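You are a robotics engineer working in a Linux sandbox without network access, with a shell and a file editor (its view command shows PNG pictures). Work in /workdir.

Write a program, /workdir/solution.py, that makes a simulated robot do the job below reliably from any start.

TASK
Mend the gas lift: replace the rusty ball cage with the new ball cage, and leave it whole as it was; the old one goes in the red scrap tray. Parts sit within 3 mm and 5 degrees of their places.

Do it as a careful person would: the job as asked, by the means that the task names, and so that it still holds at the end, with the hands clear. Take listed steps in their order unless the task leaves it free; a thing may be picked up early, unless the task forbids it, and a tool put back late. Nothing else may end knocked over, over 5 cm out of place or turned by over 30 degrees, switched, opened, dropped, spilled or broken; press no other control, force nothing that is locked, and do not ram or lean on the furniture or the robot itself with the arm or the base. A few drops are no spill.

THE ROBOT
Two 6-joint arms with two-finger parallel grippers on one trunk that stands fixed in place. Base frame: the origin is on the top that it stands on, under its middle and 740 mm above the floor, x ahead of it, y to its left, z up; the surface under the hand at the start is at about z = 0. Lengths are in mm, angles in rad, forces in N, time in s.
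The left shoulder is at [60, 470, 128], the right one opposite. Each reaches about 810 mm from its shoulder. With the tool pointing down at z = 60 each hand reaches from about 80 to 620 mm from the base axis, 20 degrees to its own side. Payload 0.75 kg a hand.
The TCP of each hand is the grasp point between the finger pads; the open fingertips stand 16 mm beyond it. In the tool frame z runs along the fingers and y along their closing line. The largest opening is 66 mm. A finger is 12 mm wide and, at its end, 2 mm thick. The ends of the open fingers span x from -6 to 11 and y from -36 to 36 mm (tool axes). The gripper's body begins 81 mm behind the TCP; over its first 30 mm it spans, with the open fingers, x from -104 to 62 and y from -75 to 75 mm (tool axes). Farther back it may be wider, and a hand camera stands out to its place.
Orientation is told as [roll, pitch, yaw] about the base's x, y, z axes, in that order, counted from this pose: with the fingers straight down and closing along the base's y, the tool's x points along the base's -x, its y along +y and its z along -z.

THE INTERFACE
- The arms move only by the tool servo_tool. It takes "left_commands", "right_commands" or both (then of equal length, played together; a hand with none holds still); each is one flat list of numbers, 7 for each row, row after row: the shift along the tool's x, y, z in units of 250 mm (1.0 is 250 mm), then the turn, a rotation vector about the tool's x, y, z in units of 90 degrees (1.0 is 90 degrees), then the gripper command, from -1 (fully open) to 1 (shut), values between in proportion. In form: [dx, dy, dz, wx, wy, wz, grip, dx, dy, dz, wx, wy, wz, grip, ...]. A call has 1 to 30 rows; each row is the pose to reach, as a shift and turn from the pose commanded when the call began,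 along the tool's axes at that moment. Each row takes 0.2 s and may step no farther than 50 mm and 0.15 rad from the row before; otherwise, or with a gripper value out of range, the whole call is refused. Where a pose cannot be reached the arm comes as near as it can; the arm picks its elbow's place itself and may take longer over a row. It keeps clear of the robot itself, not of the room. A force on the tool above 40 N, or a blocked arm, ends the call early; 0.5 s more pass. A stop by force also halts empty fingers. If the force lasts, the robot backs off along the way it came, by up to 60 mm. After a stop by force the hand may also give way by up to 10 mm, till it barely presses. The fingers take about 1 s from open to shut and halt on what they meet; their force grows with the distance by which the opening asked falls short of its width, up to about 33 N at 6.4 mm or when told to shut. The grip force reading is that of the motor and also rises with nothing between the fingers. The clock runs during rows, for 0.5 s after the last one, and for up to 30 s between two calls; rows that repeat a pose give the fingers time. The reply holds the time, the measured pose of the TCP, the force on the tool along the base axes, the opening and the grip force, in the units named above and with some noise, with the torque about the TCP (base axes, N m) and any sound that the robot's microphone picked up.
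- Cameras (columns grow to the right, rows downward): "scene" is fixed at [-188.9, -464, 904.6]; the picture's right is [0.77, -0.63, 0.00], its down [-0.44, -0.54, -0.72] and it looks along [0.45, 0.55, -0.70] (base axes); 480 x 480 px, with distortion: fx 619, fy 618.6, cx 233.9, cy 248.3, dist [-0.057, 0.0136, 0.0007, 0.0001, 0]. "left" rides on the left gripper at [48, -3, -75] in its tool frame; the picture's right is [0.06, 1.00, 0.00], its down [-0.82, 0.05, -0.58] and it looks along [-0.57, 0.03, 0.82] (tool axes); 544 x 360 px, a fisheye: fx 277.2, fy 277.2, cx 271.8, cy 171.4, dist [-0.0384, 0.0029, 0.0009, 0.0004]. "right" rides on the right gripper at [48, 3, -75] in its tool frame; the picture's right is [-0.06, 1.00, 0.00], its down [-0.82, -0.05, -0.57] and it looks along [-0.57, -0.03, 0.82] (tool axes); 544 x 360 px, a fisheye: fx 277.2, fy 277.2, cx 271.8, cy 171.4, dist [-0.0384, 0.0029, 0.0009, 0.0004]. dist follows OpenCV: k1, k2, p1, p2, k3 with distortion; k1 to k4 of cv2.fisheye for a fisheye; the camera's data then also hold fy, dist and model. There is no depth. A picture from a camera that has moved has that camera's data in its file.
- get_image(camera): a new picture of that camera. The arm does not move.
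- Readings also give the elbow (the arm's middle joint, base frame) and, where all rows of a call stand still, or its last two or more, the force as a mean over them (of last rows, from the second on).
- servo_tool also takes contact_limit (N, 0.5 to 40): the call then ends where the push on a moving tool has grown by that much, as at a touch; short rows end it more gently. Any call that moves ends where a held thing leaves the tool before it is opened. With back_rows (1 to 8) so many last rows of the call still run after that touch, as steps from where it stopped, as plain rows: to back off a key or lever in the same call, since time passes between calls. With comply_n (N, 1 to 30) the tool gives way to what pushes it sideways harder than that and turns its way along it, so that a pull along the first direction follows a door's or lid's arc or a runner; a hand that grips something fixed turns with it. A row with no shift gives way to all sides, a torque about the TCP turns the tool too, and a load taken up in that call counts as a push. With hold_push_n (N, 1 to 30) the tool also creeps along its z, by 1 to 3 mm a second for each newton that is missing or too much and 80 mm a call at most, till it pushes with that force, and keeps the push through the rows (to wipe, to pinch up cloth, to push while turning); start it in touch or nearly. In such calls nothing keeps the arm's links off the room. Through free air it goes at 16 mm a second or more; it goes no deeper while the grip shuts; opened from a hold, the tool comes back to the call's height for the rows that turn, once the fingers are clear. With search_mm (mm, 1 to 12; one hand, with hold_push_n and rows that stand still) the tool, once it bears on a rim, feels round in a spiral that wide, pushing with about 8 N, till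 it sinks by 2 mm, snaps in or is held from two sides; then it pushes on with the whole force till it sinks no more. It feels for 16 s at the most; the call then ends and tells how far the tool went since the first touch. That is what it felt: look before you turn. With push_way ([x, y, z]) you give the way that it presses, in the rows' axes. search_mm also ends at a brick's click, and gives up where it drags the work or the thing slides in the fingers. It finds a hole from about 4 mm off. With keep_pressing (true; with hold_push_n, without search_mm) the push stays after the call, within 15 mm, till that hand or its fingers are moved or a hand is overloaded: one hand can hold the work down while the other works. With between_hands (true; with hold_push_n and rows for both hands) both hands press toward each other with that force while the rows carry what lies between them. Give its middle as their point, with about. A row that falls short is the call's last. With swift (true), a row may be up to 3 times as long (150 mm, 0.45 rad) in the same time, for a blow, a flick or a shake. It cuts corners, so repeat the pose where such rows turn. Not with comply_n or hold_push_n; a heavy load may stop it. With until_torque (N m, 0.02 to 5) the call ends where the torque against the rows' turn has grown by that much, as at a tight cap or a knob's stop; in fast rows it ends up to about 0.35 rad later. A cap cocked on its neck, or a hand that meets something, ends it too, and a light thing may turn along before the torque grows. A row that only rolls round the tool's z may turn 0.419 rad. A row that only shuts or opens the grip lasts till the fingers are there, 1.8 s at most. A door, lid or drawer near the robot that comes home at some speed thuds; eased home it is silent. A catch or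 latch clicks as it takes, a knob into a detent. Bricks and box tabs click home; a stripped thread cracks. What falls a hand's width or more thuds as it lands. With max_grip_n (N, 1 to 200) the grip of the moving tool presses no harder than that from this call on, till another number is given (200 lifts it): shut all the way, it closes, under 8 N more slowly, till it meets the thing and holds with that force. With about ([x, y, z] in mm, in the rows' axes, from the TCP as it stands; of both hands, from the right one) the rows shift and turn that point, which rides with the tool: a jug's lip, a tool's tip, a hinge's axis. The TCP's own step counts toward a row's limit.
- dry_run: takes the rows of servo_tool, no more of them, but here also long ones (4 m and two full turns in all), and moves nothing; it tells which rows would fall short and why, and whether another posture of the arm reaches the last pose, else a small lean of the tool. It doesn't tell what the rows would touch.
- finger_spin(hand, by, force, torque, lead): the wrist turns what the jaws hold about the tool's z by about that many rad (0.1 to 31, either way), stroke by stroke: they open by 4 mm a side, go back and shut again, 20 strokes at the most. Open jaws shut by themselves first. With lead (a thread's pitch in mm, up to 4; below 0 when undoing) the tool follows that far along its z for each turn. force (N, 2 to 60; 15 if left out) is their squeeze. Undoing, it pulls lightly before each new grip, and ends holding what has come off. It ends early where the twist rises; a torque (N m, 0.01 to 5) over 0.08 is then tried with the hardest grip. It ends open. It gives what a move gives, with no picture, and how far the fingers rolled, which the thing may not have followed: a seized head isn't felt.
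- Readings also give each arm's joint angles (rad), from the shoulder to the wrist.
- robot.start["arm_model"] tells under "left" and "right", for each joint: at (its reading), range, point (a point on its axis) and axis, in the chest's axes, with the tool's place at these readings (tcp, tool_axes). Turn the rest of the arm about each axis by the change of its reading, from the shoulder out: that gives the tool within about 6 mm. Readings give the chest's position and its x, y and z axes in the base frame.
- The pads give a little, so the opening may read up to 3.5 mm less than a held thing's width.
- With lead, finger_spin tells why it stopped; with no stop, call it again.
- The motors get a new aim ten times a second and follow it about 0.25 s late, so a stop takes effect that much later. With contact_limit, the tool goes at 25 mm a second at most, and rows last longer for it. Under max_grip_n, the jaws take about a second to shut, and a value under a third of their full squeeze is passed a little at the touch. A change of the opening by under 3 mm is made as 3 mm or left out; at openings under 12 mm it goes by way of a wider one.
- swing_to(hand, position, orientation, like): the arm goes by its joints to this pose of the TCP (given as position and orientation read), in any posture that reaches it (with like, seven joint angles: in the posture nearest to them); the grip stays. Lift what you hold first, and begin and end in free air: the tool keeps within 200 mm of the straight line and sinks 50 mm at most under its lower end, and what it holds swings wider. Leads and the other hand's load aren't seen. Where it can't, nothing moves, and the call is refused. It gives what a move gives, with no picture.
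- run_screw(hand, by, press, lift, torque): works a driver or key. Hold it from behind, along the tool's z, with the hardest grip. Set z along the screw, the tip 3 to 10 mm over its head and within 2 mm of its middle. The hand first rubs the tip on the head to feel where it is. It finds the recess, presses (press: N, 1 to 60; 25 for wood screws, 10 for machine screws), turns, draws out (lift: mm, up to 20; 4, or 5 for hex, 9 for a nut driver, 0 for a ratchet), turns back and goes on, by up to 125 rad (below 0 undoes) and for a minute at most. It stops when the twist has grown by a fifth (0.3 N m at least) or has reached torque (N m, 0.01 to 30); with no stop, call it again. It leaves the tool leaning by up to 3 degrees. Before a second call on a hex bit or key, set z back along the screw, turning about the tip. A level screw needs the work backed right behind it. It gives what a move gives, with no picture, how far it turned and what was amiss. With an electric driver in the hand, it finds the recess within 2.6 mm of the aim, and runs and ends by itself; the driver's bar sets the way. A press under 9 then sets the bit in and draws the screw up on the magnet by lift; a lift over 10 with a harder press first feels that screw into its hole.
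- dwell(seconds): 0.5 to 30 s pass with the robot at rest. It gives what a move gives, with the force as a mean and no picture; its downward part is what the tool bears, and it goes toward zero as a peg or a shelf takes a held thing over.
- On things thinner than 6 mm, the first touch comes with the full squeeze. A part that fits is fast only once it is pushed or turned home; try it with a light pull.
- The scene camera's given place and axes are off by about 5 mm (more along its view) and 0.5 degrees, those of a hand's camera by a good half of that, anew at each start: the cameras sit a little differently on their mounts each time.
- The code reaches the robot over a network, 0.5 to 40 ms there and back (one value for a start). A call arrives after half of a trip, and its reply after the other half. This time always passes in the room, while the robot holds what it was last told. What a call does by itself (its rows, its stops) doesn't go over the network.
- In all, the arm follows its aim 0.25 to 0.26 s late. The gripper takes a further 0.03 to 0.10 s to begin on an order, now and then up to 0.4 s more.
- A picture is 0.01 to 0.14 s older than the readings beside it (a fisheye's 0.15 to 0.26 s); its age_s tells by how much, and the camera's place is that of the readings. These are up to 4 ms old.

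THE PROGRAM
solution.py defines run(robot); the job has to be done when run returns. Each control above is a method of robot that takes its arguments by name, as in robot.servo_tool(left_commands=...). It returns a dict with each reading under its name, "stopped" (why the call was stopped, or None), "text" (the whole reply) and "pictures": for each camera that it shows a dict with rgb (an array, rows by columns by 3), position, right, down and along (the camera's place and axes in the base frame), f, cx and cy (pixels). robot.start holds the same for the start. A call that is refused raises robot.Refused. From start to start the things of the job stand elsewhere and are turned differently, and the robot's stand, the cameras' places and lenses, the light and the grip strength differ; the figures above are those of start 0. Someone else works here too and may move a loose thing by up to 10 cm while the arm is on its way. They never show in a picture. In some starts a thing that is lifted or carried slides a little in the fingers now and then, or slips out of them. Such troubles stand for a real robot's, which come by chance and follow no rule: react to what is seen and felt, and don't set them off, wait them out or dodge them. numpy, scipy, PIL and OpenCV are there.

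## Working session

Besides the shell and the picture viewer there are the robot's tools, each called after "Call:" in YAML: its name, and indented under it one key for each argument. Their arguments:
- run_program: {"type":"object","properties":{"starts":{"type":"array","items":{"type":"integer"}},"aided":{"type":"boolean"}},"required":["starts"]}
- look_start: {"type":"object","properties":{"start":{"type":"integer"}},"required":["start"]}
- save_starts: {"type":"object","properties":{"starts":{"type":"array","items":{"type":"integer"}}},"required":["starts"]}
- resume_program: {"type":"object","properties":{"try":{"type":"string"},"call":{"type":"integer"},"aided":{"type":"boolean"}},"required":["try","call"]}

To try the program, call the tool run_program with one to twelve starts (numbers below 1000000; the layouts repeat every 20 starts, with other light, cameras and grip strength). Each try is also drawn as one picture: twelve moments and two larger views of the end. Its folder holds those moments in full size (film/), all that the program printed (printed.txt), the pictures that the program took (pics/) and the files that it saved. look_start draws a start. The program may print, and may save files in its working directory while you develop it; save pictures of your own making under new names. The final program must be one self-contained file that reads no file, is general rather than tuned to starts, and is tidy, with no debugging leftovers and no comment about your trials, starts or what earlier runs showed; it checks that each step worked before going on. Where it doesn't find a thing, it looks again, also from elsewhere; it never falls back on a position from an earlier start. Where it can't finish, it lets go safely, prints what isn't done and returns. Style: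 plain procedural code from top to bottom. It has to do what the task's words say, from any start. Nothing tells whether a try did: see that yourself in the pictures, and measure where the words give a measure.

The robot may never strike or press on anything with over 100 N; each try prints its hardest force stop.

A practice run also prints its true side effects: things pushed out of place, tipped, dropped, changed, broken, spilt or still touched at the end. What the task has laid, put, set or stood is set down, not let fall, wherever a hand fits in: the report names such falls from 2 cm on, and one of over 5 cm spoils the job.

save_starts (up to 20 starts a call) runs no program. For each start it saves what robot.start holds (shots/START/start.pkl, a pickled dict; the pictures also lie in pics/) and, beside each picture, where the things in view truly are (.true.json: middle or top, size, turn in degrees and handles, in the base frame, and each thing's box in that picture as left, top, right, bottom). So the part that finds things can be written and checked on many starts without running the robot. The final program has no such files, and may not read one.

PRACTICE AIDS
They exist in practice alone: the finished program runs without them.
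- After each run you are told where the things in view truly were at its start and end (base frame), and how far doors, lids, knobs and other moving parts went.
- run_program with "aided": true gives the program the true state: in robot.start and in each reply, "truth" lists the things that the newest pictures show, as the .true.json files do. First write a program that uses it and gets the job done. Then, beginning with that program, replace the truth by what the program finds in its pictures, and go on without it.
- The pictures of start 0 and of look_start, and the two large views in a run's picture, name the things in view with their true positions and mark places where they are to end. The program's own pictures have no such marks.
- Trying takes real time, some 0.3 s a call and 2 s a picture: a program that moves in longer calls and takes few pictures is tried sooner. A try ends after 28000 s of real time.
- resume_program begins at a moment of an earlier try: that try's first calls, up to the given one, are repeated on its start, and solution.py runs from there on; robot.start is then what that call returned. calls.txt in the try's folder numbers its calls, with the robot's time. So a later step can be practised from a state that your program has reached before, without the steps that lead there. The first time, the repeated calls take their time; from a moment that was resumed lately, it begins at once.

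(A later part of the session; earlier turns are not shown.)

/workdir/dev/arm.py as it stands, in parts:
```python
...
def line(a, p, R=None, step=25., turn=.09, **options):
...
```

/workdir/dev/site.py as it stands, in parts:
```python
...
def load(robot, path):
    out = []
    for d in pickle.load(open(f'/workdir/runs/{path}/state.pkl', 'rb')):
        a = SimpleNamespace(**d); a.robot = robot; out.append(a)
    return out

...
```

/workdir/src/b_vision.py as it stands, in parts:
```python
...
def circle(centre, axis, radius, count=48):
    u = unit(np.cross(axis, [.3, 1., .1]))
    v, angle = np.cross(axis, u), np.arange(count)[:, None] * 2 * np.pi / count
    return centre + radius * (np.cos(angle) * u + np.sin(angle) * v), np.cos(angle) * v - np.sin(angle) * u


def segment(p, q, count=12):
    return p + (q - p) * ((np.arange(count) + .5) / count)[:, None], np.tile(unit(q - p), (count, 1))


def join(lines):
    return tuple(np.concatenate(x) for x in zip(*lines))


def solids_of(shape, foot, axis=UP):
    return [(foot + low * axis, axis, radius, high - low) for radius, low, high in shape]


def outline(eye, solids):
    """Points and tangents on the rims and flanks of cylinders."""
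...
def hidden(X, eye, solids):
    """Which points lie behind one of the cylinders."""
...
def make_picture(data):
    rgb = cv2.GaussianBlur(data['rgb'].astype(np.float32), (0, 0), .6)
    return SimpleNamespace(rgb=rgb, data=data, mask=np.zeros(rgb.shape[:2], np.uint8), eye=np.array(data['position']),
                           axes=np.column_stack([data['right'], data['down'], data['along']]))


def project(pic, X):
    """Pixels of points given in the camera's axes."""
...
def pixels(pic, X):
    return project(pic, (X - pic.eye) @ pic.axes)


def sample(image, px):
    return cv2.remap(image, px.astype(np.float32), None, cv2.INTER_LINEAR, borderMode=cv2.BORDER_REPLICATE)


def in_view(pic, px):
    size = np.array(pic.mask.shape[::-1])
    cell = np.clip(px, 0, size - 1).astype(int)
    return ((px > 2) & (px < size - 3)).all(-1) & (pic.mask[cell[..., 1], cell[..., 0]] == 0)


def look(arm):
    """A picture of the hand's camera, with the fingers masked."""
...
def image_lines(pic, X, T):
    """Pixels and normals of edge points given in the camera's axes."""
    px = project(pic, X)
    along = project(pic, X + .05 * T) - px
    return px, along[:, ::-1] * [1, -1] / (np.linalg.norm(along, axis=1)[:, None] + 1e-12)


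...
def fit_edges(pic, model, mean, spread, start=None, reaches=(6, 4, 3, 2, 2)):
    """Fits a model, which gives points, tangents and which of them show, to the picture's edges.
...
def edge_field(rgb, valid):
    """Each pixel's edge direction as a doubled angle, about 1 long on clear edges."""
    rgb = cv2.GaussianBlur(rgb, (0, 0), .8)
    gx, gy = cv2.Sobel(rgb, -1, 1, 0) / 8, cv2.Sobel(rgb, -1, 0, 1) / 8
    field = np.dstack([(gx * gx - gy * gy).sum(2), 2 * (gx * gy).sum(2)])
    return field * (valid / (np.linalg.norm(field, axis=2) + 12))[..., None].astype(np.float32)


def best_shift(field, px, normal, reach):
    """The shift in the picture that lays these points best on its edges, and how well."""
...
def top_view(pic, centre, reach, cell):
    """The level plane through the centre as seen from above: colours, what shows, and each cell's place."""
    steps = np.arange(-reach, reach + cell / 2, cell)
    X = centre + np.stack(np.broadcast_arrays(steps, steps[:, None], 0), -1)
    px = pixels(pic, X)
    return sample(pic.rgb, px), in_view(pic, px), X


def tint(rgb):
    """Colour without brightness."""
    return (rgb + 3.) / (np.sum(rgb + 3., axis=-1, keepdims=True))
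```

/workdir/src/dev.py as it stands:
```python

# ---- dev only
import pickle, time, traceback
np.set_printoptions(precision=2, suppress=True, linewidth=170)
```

```bash
cd /workdir; cat > src/a_base.py <<'EOF'
"""Replaces the rusty ball cage of the gas lift with the new one, using the right arm and its camera.

Lengths are in mm, in the base frame. A part's foot is the middle of its underside."""
from types import SimpleNamespace

import cv2
import numpy as np
from scipy.spatial.transform import Rotation

UP = np.array([0., 0., 1.])

# The arm: its six moving joints, how far friction lets each trail its aim, and how far each may be misread.
JOINTS = [0, 1, 3, 4, 5, 6]
FINE_JOINTS = [0, 2, 4]
PLAY = np.array([3., 17., 8., 4., 5., 4.]) / 1000
MISREADING = np.radians([1.5, .5, .8, 3.5, 1.3, 3.])
DRIFT = np.radians([.25, .25, .3, .4, .4, .4])

# The hand, in tool axes: the middle of the fingertips, a finger's outline and edges, and balls that cover the hand.
HOME_AXES = np.diag([-1., 1., -1.])
FULL_OPENING = 66.
TIP = np.array([2.5, 0., 16.])
FINGER_OUTLINE = np.array([[8.5, -.8, 16], [8.5, 3, 16], [17, 24, -28], [26, 8, -34], [26, 40, -40], [0, 90, -70],
                           [-30, 60, -70], [-33, 6, -65], [-3, -.8, 16]])
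FINGER_EDGES = np.array([[[6.7, 0, 16], [-1.7, 0, 16]], [[-2.4, 0, 15], [-19.4, 4.75, -30]],
                         [[7.4, 1.85, 16], [13.4, 16.7, -16]]])
BODY_BALLS = np.array([[x, y, -101, 20] for x in np.linspace(-88, 46, 5) for y in np.linspace(-59, 59, 5)])
FINGER_BALLS = np.array([[0, y * side, z, r] for side in (-1, 1)
                         for y, z, r in ((0, 6, 12), (22, 6, 14), (40, -25, 22), (45, -60, 25))] + [[48, 0, -75, 25]])

# The lift: its plate, and cylinders (radius, from, to) for its clamp and for what stays on it.
PLATE = np.array([[56, 60.6, 8], [-56, 60.6, 8], [-56, -60.6, 8], [56, -60.6, 8]])
CLAMP = [(36, 9, 60)]
ROD_TOP = 249.5
CORE = [(14, 60, 148), (5, 150, 196), (11, 200, 212), (13, 212, 216), (4, 216, ROD_TOP - 1), (3, ROD_TOP - 1, ROD_TOP)]

# The loose parts: height of the seat, cylinders, radius of the hole, and how far above the foot the fingertips hold.
PARTS = {
    'cap': (225, [(27, 0, 27.7), (23.1, 34.5, 35)], 0, 12),
    'clip': (238, [(10.6, 0, 10)], 4.2, 1.5),
    'brass washer': (233, [(14, 0, 4)], 4.6, 0),
    'column': (73, [(25, 0, 110), (23, 159, 160)], 4.6, 120),
    'fibre washer': (226, [(12, 0, 3.5)], 4.6, 1.2),
    'race': (222, [(13, 0, 4)], 4.6, 0),
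    'rusty cage': (216, [(12, 0, 6)], 4.6, 2),
    'new cage': (216, [(12, 0, 6)], 4.6, 1),
}


class Trouble(Exception):
    """The job cannot go on."""


class Missed(Exception):
    """A part is not where, or not held as, it should be; the step is worth another try."""


# ---------------------------------------------------------------- geometry

def unit(v):
    return np.asarray(v, float) / np.linalg.norm(v)


def turn(vector):
    return cv2.Rodrigues(np.asarray(vector, float))[0]


def turn_of(R):
    return Rotation.from_matrix(R).as_rotvec()


def at_height(p, z):
    return np.array([p[0], p[1], z], float)


def level(azimuth):
    return np.array([np.cos(np.radians(azimuth)), np.sin(np.radians(azimuth)), 0.])


def tool_axes(azimuth, dip=90.):
    """The fingers point toward the azimuth and dip below level (degrees); they close on a level line."""
    z = level(azimuth) * np.cos(np.radians(dip)) - UP * np.sin(np.radians(dip))
    y = level(azimuth + 90)
    return np.column_stack([np.cross(y, z), y, z])


# ---------------------------------------------------------------- the arm

def make_arm(robot, hand):
    model, chest = robot.start['arm_model'][hand], np.array(robot.start['chest position'], float)
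    arm = SimpleNamespace(
        robot=robot, hand=hand, zero=np.array(model['at'])[JOINTS], limits=np.array(model['range'])[JOINTS],
        points=np.array(model['point'])[JOINTS] + chest, axes=[unit(model['axis'][j]) for j in JOINTS],
        tcp=np.array(model['tcp']) + chest, tool=Rotation.from_matrix(np.array(model['tool_axes']).T).as_matrix(),
        offset=np.zeros(6), sag=np.zeros(6), way=np.zeros(6), grip=-1., held=None)
    take_reading(arm, robot.start)
    arm.motor, arm.home = arm.q, (arm.p, arm.R)
    camera = robot.start['pictures'][hand]
    arm.eye = arm.R.T @ (camera['position'] - arm.p)
    arm.lens = turn(turn_of(arm.R.T @ np.column_stack([camera['right'], camera['down'], camera['along']])))
    return arm


def forward(arm, q):
    """Place and axes of the TCP, the Jacobian, and the joints' places."""
    R, shift, points, axes = np.eye(3), np.zeros(3), [], []
    for point, axis, angle in zip(arm.points, arm.axes, q - arm.zero):
        points.append(R @ point + shift)
        axes.append(R @ axis)
        Q = turn(axis * angle)
        shift, R = shift + R @ (point - Q @ point), R @ Q
    p, points, axes = R @ arm.tcp + shift, np.array(points), np.array(axes)
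    return p, R @ arm.tool, np.vstack([np.cross(axes, p - points).T, axes.T]), points


def inverse(arm, p, R, q):
    """Motor angles that truly put the TCP there, or None."""
    weight = np.array([1, 1, 1, 200, 200, 200.])
    for _ in range(40):
        p1, R1, J, _ = forward(arm, q + arm.offset)
        miss, J = np.r_[p - p1, turn_of(R @ R1.T)] * weight, J * weight[:, None]
        if np.abs(miss).max() < .02:
            return q
        change = np.linalg.solve(J.T @ J + 25 * np.eye(6), J.T @ miss)
        q = np.clip(q + change * min(1, .3 / np.abs(change).max()), arm.limits[:, 0] + .05, arm.limits[:, 1] - .05)
    return None


def take_reading(arm, reply):
    """Fuses the read pose and joint angles into one set of motor angles."""
    def read(name):
        return np.array(reply[f'{arm.hand}_{name}'], float)
    q = read('joint angles')[JOINTS]
    p, R, J, _ = forward(arm, q)
    read_axes = Rotation.from_euler('xyz', read('orientation')).as_matrix() @ HOME_AXES
    weight = 1 / np.array([.08, .08, .08, .002, .002, .002])
    miss, J = np.r_[read('position') - p, turn_of(read_axes @ R.T)] * weight, J * weight[:, None]
    arm.q = q + np.linalg.solve(J.T @ J + np.eye(6) / .0012 ** 2, J.T @ miss)
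    arm.reply, arm.force, arm.width = reply, read('ft_force'), float(read('gripper_width'))
    set_offset(arm, arm.offset)


def set_offset(arm, offset):
    """The offset is what the true joint angles have beyond the read ones."""
    arm.offset = offset
    arm.p, arm.R, arm.J, _ = forward(arm, arm.q + offset)


def drive(arm, aims):
    """Plays motor aims as rows, with rows put in between long steps. Tells whether they all ran."""
    rows = []
    for start, end in zip([arm.motor] + aims, aims):
        (p0, R0), (p1, R1) = forward(arm, start)[:2], forward(arm, end)[:2]
        count = 1 + int(max(np.linalg.norm(p1 - p0) / 45, np.linalg.norm(turn_of(R0.T @ R1)) / .135))
        rows += [start + (end - start) * k / count for k in range(1, count + 1)]
    for first in range(0, len(rows), 30):
        (p0, R0), numbers = forward(arm, arm.motor)[:2], []
        for arm.motor in rows[first:first + 30]:
            p, R = forward(arm, arm.motor)[:2]
            numbers += [*(R0.T @ (p - p0) / 250), *(turn_of(R0.T @ R) / (np.pi / 2)), arm.grip]
        take_reading(arm, arm.robot.servo_tool(**{f'{arm.hand}_commands': [float(x) for x in numbers]}))
        if arm.reply['stopped'] or 'approached as far' in arm.reply['text']:
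            arm.motor, arm.way = arm.q, np.zeros(6)
            return False
    return True


def follow(arm, path):
    """Moves along motor angles, leading each joint by its play, and learns how the joints sag."""
    start = arm.q
    ways = np.clip(np.diff([start] + path, axis=0) / .0005, -1, 1)
    aims = [q + arm.sag + PLAY * way for q, way in zip(path, ways)]
    taut = ways[-1] * np.isin(range(6), FINE_JOINTS)
    if not drive(arm, [start + arm.sag + .8 * PLAY * ways[0]] + aims + [aims[-1], path[-1] + arm.sag + PLAY * taut]):
        return False
    arm.way = taut
    arm.sag = np.clip(arm.sag + np.where(np.abs(arm.q - start) > .02, .6, .25) * (path[-1] - arm.q), -.06, .06)
    return True


def nudge(arm, point, shift):
    """Shifts a point of the tool a little, by the three joints with the least play."""
    J = (arm.J[:3] + np.cross(arm.J[3:].T, arm.R @ point).T)[:, FINE_JOINTS]
    angles = np.zeros(6)
    angles[FINE_JOINTS] = np.linalg.solve(J, shift)
    angles[FINE_JOINTS] *= np.abs(angles[FINE_JOINTS]) * np.linalg.norm(J, axis=0) > .1
    way = np.where(angles == 0, arm.way, np.sign(angles))
    aim, arm.way = arm.motor + angles + .8 * PLAY * (way - arm.way), way
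    return drive(arm, [aim])


def set_grip(arm, opening):
    arm.grip = 1 - 2 * min(opening, FULL_OPENING) / FULL_OPENING
    drive(arm, [arm.motor] * 2)


def place_of(arm, point):
    return arm.p + arm.R @ point


def bearing(arm, p):
    """The azimuth of a place as seen from the shoulder, in degrees."""
    return np.degrees(np.arctan2(*(p - arm.points[0])[1::-1]))
EOF
cat > /tmp/s1.py <<'EOF'
exec(open('/workdir/src/a_base.py').read()+open('/workdir/src/b_vision.py').read()+open('/workdir/src/dev.py').read())
import json
st=pickle.load(open('/workdir/shots/0/start.pkl','rb')); a=make_arm(SimpleNamespace(start=st),'right'); print(a.eye,a.lens,a.points,a.limits,a.tcp)
t=time.time()
for i in range(100): forward(a,a.q)
print((time.time()-t)*10,'ms')
def spot_lift(pic):
    X = np.stack(np.meshgrid(np.arange(50., 650, 4), np.arange(-600., 400, 4), 0), -1)[:, :, 0]
    side = np.cross(UP, X - pic.eye)
    side /= np.linalg.norm(side, axis=-1, keepdims=True)
    def colours(heights, across):
        return np.array([sample(pic.rgb, pixels(pic, X + UP * z + side * s)) for z in heights for s in across])
    clamp = tint(colours((15, 25, 35), (-18, -6, 6, 18)))
    blue = np.clip((clamp[..., 2] - clamp[..., 0]) * 5 - .5, 0, 1).mean(0)
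    column = colours((100, 130, 160, 190), (-16, 0, 16)).mean(-1)
    cap = colours((245, 255), (-14, 0, 14)).mean((0,-1))
    beside = colours((100, 130, 160, 190), (-36, 36)).mean((0,-1))
    dark = np.clip((beside - column) / (beside + column + 1) * 2, 0, 1).mean(0)
    grey = np.clip((cap - column.mean(0)) / (cap + column.mean(0)+1) * 2, 0, 1)
    score = cv2.GaussianBlur(blue * dark * (.3+grey) * in_view(pic, pixels(pic, X + 40 * UP)), (0, 0), 1.5)
    return X.reshape(-1, 3)[score.argmax()], score.max(), (score*(np.linalg.norm(X-X.reshape(-1, 3)[score.argmax()],axis=-1)>60)).max()
import glob
for s in range(20):
    st=pickle.load(open(f'/workdir/shots/{s}/start.pkl','rb')); pic=make_picture(st['pictures']['scene'])
    tr=json.load(open(glob.glob(f'/workdir/shots/{s}/pics/*scene.true.json')[0])); tr=tr if isinstance(tr,list) else tr['things']
    C=[t for t in tr if t['name'] in('outer column','column end cap')][0]['centre']
    p,sc,s2=spot_lift(pic); print(s,C[:2],p[:2]-C[:2],round(sc,2),round(s2,2))
EOF
python3 /tmp/s1.py
```

```text
[ 47.42   2.89 -75.98] [[-0.06 -0.82 -0.57]
 [ 1.   -0.05 -0.04]
 [ 0.   -0.57  0.82]] [[  60.  -470.    79.8]
 [  60.  -470.   127.8]
 [  17.2 -470.   430.7]
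 [ 206.9 -469.9  494.2]
 [ 301.7 -469.8  526. ]
 [ 301.1 -469.9  421.2]] [[-3.05  3.05]
 [-1.82  1.22]
 [ 0.03  3.11]
 [-3.05  3.05]
 [-1.83  2.2 ]
 [-3.05  3.05]] [ 300.6 -469.9  326.2]
0.10191679000854492 ms
0 [287.0, -157.0] [-13.  -7.] 0.95 0.01
1 [358.0, -157.0] [0. 1.] 1.09 0.02
2 [287.0, -87.0] [ 27. -37.] 0.06 0.0
3 [287.0, -157.0] [-5. 17.] 1.02 0.0
4 [287.0, -87.0] [-13.  31.] 0.93 0.0
5 [252.0, -122.0] [-6. 14.] 1.1 0.17
6 [358.0, -157.0] [  0. -15.] 0.96 0.07
7 [358.0, -157.0] [-12.   1.] 0.97 0.01
8 [252.0, -122.0] [2. 2.] 0.7 0.0
9 [217.0, -87.0] [1. 3.] 1.01 0.03
10 [287.0, -157.0] [-5.  9.] 0.88 0.07
11 [217.0, -87.0] [ 1. -1.] 0.9 0.04
12 [287.0, -157.0] [ -1. -11.] 1.0 0.1
13 [287.0, -157.0] [-5.  5.] 0.84 0.02
14 [287.0, -157.0] [11. 13.] 0.97 0.09
15 [287.0, -87.0] [7. 3.] 0.66 0.0
16 [358.0, -157.0] [-4. 21.] 0.85 0.0
17 [287.0, -87.0] [ -1. -13.] 0.89 0.04
18 [287.0, -87.0] [7. 3.] 0.87 0.0
19 [287.0, -87.0] [-17.  19.] 1.0 0.0
```

```bash
cd /workdir; python3 - <<'EOF'
import cv2,numpy as np,pickle
ims=[pickle.load(open(f'shots/{s}/start.pkl','rb'))['pictures']['scene']['rgb'][...,::-1] for s in (2,4,15)]
cv2.imwrite('v/m.png',np.hstack(ims))
EOF
```

```text
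(no output)
```

View /workdir/v/m.png

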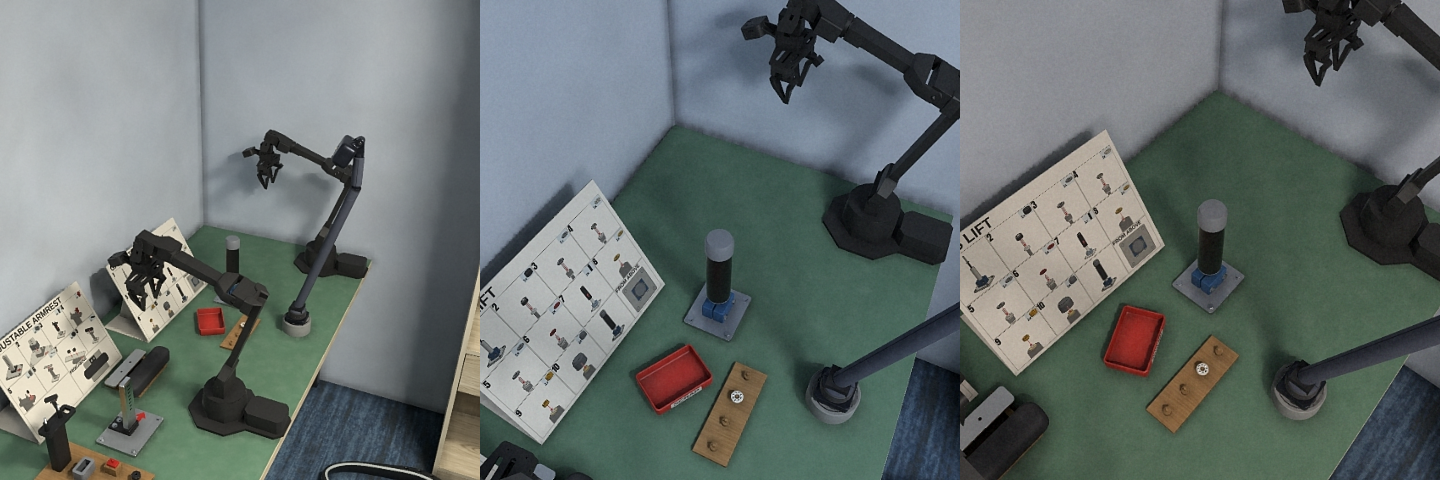

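```bash
cd /workdir; cat > src/c_find.py <<'EOF'


# ---------------------------------------------------------------- finding things

def calibrate_camera(arm):
    """Finds the camera's true mount from the edges of the open fingers."""
    pic = look(arm)
    pic.mask[:] = 0
    X, T = join([segment(*(edge + [0, arm.width / 2, 0]) * [1, side, 1], 20) for edge in FINGER_EDGES for side in (-1, 1)])

    def model(x, _):
        axes = turn(x[3:]) @ arm.lens
        return (X - x[:3]) @ axes, T @ axes, np.ones(len(X), bool)
    x, share, _ = fit_edges(pic, model, np.r_[arm.eye, 0, 0, 0], np.diag([3, 3, 3, .005, .005, .005]),
                            reaches=(16, 12, 8, 4, 2, 2))
    if share > .7:
        arm.eye, arm.lens = x[:3], turn(x[3:]) @ arm.lens
    return share > .7


def search(pic, part, around, reach):
    """The likeliest places of a part's foot on the level of a given place, best first."""
    cell, score = max(part.radius / 14, np.linalg.norm(around + part.height * UP - pic.eye) / 330), 0.
    for radius, height in [(r, high) for r, _, high in part.shape[-2:]] + [(part.hole, part.height)] * (part.hole > 0):
        rgb, valid, X = top_view(pic, around + height * UP, reach + 2 * part.radius, cell)
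        steps = np.arange(-int(radius / cell) - 3, int(radius / cell) + 4)
        distance, angle = np.hypot(steps, steps[:, None]) * cell, 2 * np.arctan2(steps[:, None], steps)
        ring = np.exp(-((distance - radius) / cell) ** 2)
        field = edge_field(rgb, valid)
        score = score + sum(cv2.filter2D(field[..., k], -1, ring * wave(angle) / ring.sum())
                            for k, wave in enumerate((np.cos, np.sin))) * (1 if radius > part.hole else .4)
    steps = np.arange(-int(part.radius / cell), int(part.radius / cell) + 1) * cell
    face = np.abs(np.hypot(steps, steps[:, None]) - .68 * part.radius) < .15 * part.radius
    colour = tint(cv2.filter2D(rgb, -1, face / face.sum()))
    score = score * np.exp(-(np.linalg.norm(colour - part.tint, axis=2) / .16) ** 2)
    peaks = np.argwhere((score == cv2.dilate(score, np.ones((15, 15)))) & (score > .12))
    return [at_height(X[i, j], around[2]) for i, j in sorted(peaks, key=lambda ij: -score[ij[0], ij[1]])[:4]]


def fit_part(pic, part, foot, axis, spread, blockers=(), reach=0):
    """A part's foot and axis from its edges, and the share of them that fit. The spread is (mm, mm high, rad)."""
    def pose(x):
        tilted = turn([x[3], x[4], 0]) @ axis
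        return x[:3] - part.hold * tilted, tilted

    def model(x, check):
        foot, axis = pose(x)
        solids = solids_of(part.shape, foot, axis)
        X, T = join([outline(pic.eye, solids)] + [circle(foot + part.height * axis, axis, part.hole, 24)] * (part.hole > 0))
        return (X - pic.eye) @ pic.axes, T @ pic.axes, check and ~hidden(X, pic.eye, solids + list(blockers))
    mean, spread = np.r_[foot + part.hold * axis, 0, 0], np.diag(np.array(spread)[[0, 0, 1, 2, 2]])
    start = align(pic, model, mean, spread, mean, reach) if reach else mean
    x, share, _ = fit_edges(pic, model, mean, spread, start, (4, 3, 2, 2))
    return *pose(x), share


def align(pic, model, mean, spread, x, reach, groups=(slice(None),)):
    """A rough fit: each group of a model's points is shifted as a whole to where it matches best."""
    field = edge_field(pic.rgb, pic.mask == 0)
    X, T, shown = model(x, True)
    px, normal = image_lines(pic, X, T)
    shown, shift, used = shown & in_view(pic, px), np.zeros_like(px), np.zeros(len(px), bool)
    for group in groups:
        points = np.arange(len(px))[group][shown[group]]
        if len(points) > 15:
            shift[points], used[points] = best_shift(field, px[points], normal[points], reach)[0], True
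    J = np.column_stack([(project(pic, model(x + e, False)[0][used]) - px[used]).ravel() * 100 for e in spread.T / 100])
    pull = J.T @ shift[used].ravel() / 50 - np.linalg.solve(spread, x - mean)
    return x + spread @ np.linalg.solve(J.T @ J / 50 + np.eye(len(x)), pull)


def plate_edges(centre, yaw):
    corners = centre + PLATE @ turn(yaw * UP).T
    return join([segment(.92 * p + .08 * q, .08 * p + .92 * q, 20) for p, q in zip(corners, np.roll(corners, -1, 0))])


def lift_solids(lift, centre):
    """The cylinders of the lift as it stands now, leaving out those that the column or the cap covers."""
    shapes = [(CORE, 0)] + [(part.shape, part.seat) for part in lift.stack]
    if any(part.name == 'column' for part in lift.stack):
        shapes = [(CORE[-2:], 0)] + [(part.shape, part.seat) for part in lift.stack if part.seat + part.height > 230]
    return [solid for shape, z in shapes for solid in solids_of(shape, centre + z * UP)]


def fit_lift(arm, pic, lift, blockers=(), reaches=()):
    """Fits the joints' offsets and the lift's place and yaw to the lift's edges."""
    def model(x, check):
        p, R = forward(arm, arm.q + x[:6])[:2]
        eye, axes, centre = p + R @ arm.eye, R @ arm.lens, np.r_[x[6:8], 0]
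        solids = lift_solids(lift, centre)
        X, T = join([plate_edges(centre, x[8]), outline(eye, solids)])
        shown = check and ~hidden(X, eye, solids + solids_of(CLAMP, centre))
        return (X - eye) @ axes, T @ axes, check and shown & ~hidden(X, eye, [
            (p + R @ foot, R @ axis, radius, height) for foot, axis, radius, height in blockers])
    x = mean = np.r_[arm.offset, lift.centre[:2], lift.yaw]
    spread = np.linalg.cholesky(lift.spread @ lift.spread.T + np.diag(np.r_[DRIFT, 0, 0, 0] ** 2))
    for reach in reaches:
        x = align(pic, model, mean, spread, x, reach, (slice(80), slice(80, None)))
    return fit_edges(pic, model, mean, spread, x)


def adopt(arm, pic, lift, x, spread):
    set_offset(arm, x[:6])
    lift.centre, lift.yaw, lift.spread = np.r_[x[6:8], 0], x[8], spread
    pic.eye, pic.axes = arm.p + arm.R @ arm.eye, arm.R @ arm.lens


def plate_yaw(pic, centre):
    field, scores = edge_field(pic.rgb, pic.mask == 0), {}
    for yaw in np.radians(np.arange(0, 180, 6)):
        X, T = plate_edges(centre, yaw)
        scores[yaw] = best_shift(field, *image_lines(pic, (X - pic.eye) @ pic.axes, T @ pic.axes), 30)[1]
    return max(scores, key=scores.get)
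EOF
python3 - <<'EOF'
s=open('/workdir/src/a_base.py').read()
i=s.index('# The loose parts'); j=s.index('class Trouble')
s=s[:i]+'''# The loose parts: height of the seat, cylinders, radius of the hole, height of the fingertips' hold, and tint.
GREY = (.32, .33, .35)
PARTS = {
    'cap': (225, [(27, 0, 27.7), (23.1, 34.5, 35)], 0, 12, GREY),
    'clip': (238, [(10.6, 0, 10)], 4.2, 1.5, (.53, .4, .07)),
    'brass washer': (233, [(14, 0, 4)], 4.6, 0, (.46, .38, .16)),
    'column': (73, [(25, 0, 110), (23, 159, 160)], 4.6, 120, GREY),
    'fibre washer': (226, [(12, 0, 3.5)], 4.6, 1.2, (.59, .21, .2)),
    'race': (222, [(13, 0, 4)], 4.6, 0, GREY),
    'rusty cage': (216, [(12, 0, 6)], 4.6, 2, (.48, .31, .21)),
    'new cage': (216, [(12, 0, 6)], 4.6, 1, GREY),
}


'''+s[j:]
open('/workdir/src/a_base.py','w').write(s)
EOF
cat > dev/off.py <<'EOF'
for f in ('a_base','b_vision','c_find'): exec(open(f'/workdir/src/{f}.py').read())
import pickle,time,json,glob
np.set_printoptions(precision=2, suppress=True, linewidth=170)
def make_part(name):
    seat,shape,hole,hold,t=PARTS[name]
    return SimpleNamespace(name=name,seat=seat,shape=shape,hole=hole,hold=hold,tint=np.array(t),radius=max(s[0] for s in shape),height=shape[-1][2])
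def old_arm(s,d):
    a=make_arm(SimpleNamespace(start=pickle.load(open(f'/workdir/shots/{s}/start.pkl','rb'))),'right')
    a.eye,a.lens=d['eye'],d['lens']; return a
def old_look(a,d):
    a.q=d['q']; a.width=d['width']; set_offset(a,a.offset); a.robot=SimpleNamespace(get_image=lambda camera:{'pictures':{'right':d}}); return look(a)
EOF
cat > /tmp/m2.py <<'EOF'
exec(open('/workdir/dev/off.py').read())
prof={}
for s in (1,2,3,5,9):
    ds=[pickle.load(open(f'/workdir/runs/011_start{s}/k{k}.pkl','rb')) for k in range(13)]
    a=old_arm(s,ds[0]); C=ds[0]['C']; cap=make_part('cap'); col=make_part('column')
    print('start',s,C)
    for k,d in enumerate(ds):
        pic=old_look(a,d); t=time.time()
        if k==0:
            c=search(pic,cap,at_height(a.p+level(54)*60,225),150); print([x-C for x in c],time.time()-t)
            ctr=at_height(c[0],0); lift=SimpleNamespace(centre=ctr,yaw=plate_yaw(pic,ctr),stack=[col,cap],spread=np.diag(np.r_[MISREADING,20,20,.06]))
        x,share,sp=fit_lift(a,pic,lift,reaches=(36,8) if k==0 else (10,))
        if share>.4: adopt(a,pic,lift,x,sp)
        if s in (1,2) or k in (0,12): print(k,round(share,2),np.degrees(x[:6]),x[6:8]-C[:2],np.degrees(x[8]).round(1),'dip',np.degrees(np.arcsin(-a.R[2,2])).round(),round(time.time()-t,2))
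        C1=lift.centre; out=unit(at_height(C1-pic.eye,0)); side=np.cross(UP,out); D=np.linalg.norm((C1-pic.eye)[:2])
        if D>90 and share>.5:
          for z in np.arange(80,222,10):
            ss=np.arange(-34,34,.1); px=pixels(pic,C1+UP*z+side*ss[:,None])
            if not in_view(pic,px).all(): continue
            g=sample(pic.rgb,px[None])[0].sum(1); dd=np.gradient(cv2.GaussianBlur(g[None],(0,0),3)[0])
            l,r=ss[dd[:150].argmin()],ss[530+dd[530:].argmax()]; h=(r-l)/2; prof.setdefault(z,[]).append(h*D/np.hypot(D,h))
for z in sorted(prof): print(z,len(prof[z]),np.percentile(prof[z],[25,50,75]))
EOF
python3 /tmp/m2.py
```

```text
start 1 [ 358. -157.    0.]
[array([ -3.98,   1.81, 225.  ]), array([-50.26, -44.47, 225.  ]), array([-25.19, -38.69, 225.  ]), array([-15.55, 123.31, 225.  ])] 0.030441999435424805
0 0.81 [ 0.37 -0.1  -0.15 -1.91  0.31 -0.46] [ 2.01 -2.52] -0.3 dip 88.0 0.24
1 0.82 [ 0.35  0.09 -0.24 -1.83  0.2  -0.65] [ 2.64 -1.85] -0.2 dip 88.0 0.08
2 0.83 [ 0.39  0.19 -0.39 -1.92  0.2  -0.67] [ 2.59 -1.91] -0.2 dip 88.0 0.08
3 0.8 [ 0.36  0.22 -0.62 -1.89  0.34 -0.48] [ 2.77 -1.69] -0.3 dip 88.0 0.08
4 0.82 [ 0.58  0.27 -0.52 -2.13  0.22 -0.22] [ 2.75 -1.65] -0.4 dip 88.0 0.08
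5 0.83 [ 0.24  0.55 -0.95 -1.82  0.78 -0.18] [ 2.77 -1.64] -0.5 dip 88.0 0.08
6 0.74 [ 0.22  0.42 -1.03 -1.84  0.74 -0.66] [ 2.89 -1.67] -0.1 dip 74.0 0.08
7 0.74 [ 0.2   0.32 -1.11 -1.9   0.91 -0.75] [ 2.99 -1.59] -0.1 dip 59.0 0.09
8 0.62 [ 0.21  0.49 -0.93 -2.05  0.91 -0.76] [ 3.1  -1.47] -0.1 dip 72.0 0.09
9 0.61 [ 0.27  0.38 -0.75 -1.81  0.7  -0.75] [ 3.1  -1.44] -0.2 dip 70.0 0.09
10 0.83 [ 0.39  0.28 -0.65 -1.93  0.52 -0.79] [ 3.12 -1.4 ] -0.2 dip 81.0 0.08
11 0.76 [ 0.34  0.37 -0.46 -2.21  0.29 -0.8 ] [ 3.27 -1.27] -0.2 dip 87.0 0.09
12 0.73 [ 0.3   0.06 -0.48 -1.98  0.42 -0.65] [ 3.29 -1.23] -0.2 dip 88.0 0.1
start 2 [287. -87.   0.]
[array([ -6.65,  -1.03, 225.  ]), array([-27.86, -58.89, 225.  ]), array([-151.29,  -29.96,  225.  ]), array([ 116.78, -166.89,  225.  ])] 0.029097318649291992
0 0.8 [ 0.11 -0.13 -0.26 -1.34 -0.71  0.96] [4.28 0.67] 1.4 dip 88.0 0.24
1 0.8 [ 0.37  0.1  -0.43 -1.31 -0.65  2.  ] [4.73 1.81] 0.6 dip 88.0 0.08
2 0.8 [ 0.39  0.25 -0.57 -1.27 -0.79  1.9 ] [4.65 1.69] 0.6 dip 88.0 0.08
3 0.82 [ 0.3   0.56 -1.23 -1.3  -0.54  2.41] [5.01 2.36] 0.2 dip 88.0 0.09
4 0.78 [ 0.58  0.43 -0.92 -1.45 -0.6   2.61] [4.91 2.42] -0.0 dip 88.0 0.08
5 0.82 [ 0.23  0.58 -1.22 -1.49 -0.27  2.9 ] [4.95 2.47] -0.1 dip 88.0 0.08
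6 0.78 [ 0.28  0.45 -1.06 -1.32 -0.35  2.56] [4.89 2.26] 0.1 dip 73.0 0.09
7 0.8 [-0.03  0.4  -0.57 -1.81 -0.75  3.28] [4.56 1.88] -0.1 dip 66.0 0.08
8 0.7 [ 0.23  0.01 -0.4  -1.52 -0.34  2.76] [4.41 1.52] -0.1 dip 70.0 0.09
9 0.69 [-0.36 -0.04 -0.07 -1.84 -0.82  3.22] [4.22 1.3 ] 0.0 dip 69.0 0.09
10 0.66 [-0.57 -0.1   0.11 -1.77 -1.1   3.45] [4.2  1.28] 0.0 dip 70.0 0.09
11 0.81 [ 0.26 -0.45  0.34 -1.45 -0.77  2.83] [4.12 1.13] -0.1 dip 85.0 0.09
12 0.74 [ 0.24 -0.44  0.23 -1.37 -0.92  2.68] [4.14 1.17] -0.1 dip 88.0 0.09
start 3 [ 287. -157.    0.]
[array([-11.2 ,  11.14, 225.  ]), array([-47.85, -48.64, 225.  ]), array([ 10.01,  78.64, 225.  ]), array([-22.78, -31.29, 225.  ])] 0.027485132217407227
0 0.79 [ 0.39 -0.06 -0.11 -3.42  1.01  0.28] [-1.14 -2.04] 1.1 dip 87.0 0.23
12 0.71 [ 0.74 -0.18 -0.05 -3.43  1.11  2.34] [-1.08 -1.78] -0.5 dip 86.0 0.09
start 5 [ 252. -122.    0.]
[array([ 11.35,  -2.03, 225.  ]), array([-25.29, -57.96, 225.  ]), array([ 53.78,  34.61, 225.  ]), array([  9.42, 102.11, 225.  ])] 0.02674579620361328
0 0.82 [-0.53 -0.04 -0.08  4.38 -0.21 -0.22] [-1.6   8.14] -0.7 dip 86.0 0.23
12 0.74 [-1.16 -0.09  0.03  4.34 -0.32 -2.1 ] [0.11 8.47] 0.6 dip 86.0 0.08
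start 9 [217. -87.   0.]
[array([ -1.13,  -5.3 , 225.  ]), array([-101.42,  -43.87,  225.  ]), array([ -4.99,  93.06, 225.  ]), array([-26.2 , -65.09, 225.  ])] 0.026506900787353516
0 0.82 [ 0.11 -0.17 -0.32  0.76 -0.87 -1.09] [-1.83  4.56] 4.5 dip 89.0 0.22
12 0.71 [ 0.09 -0.56  0.43  0.82 -1.31  3.29] [-2.26  4.48] 1.2 dip 86.0 0.07
80 45 [24.45 24.76 25.99]
90 45 [24.35 24.71 24.99]
100 45 [24.5  24.74 25.07]
110 44 [24.28 24.71 24.86]
120 43 [24.39 24.61 24.86]
130 41 [24.23 24.55 24.9 ]
140 38 [24.23 24.68 24.88]
150 38 [24.02 24.77 25.08]
160 38 [24.39 24.77 24.99]
170 38 [24.51 24.78 25.08]
180 38 [24.39 24.58 25.02]
190 38 [24.13 24.47 24.91]
200 38 [23.46 23.9  25.39]
210 38 [23.49 24.69 26.49]
220 38 [24.14 25.09 26.81]
```

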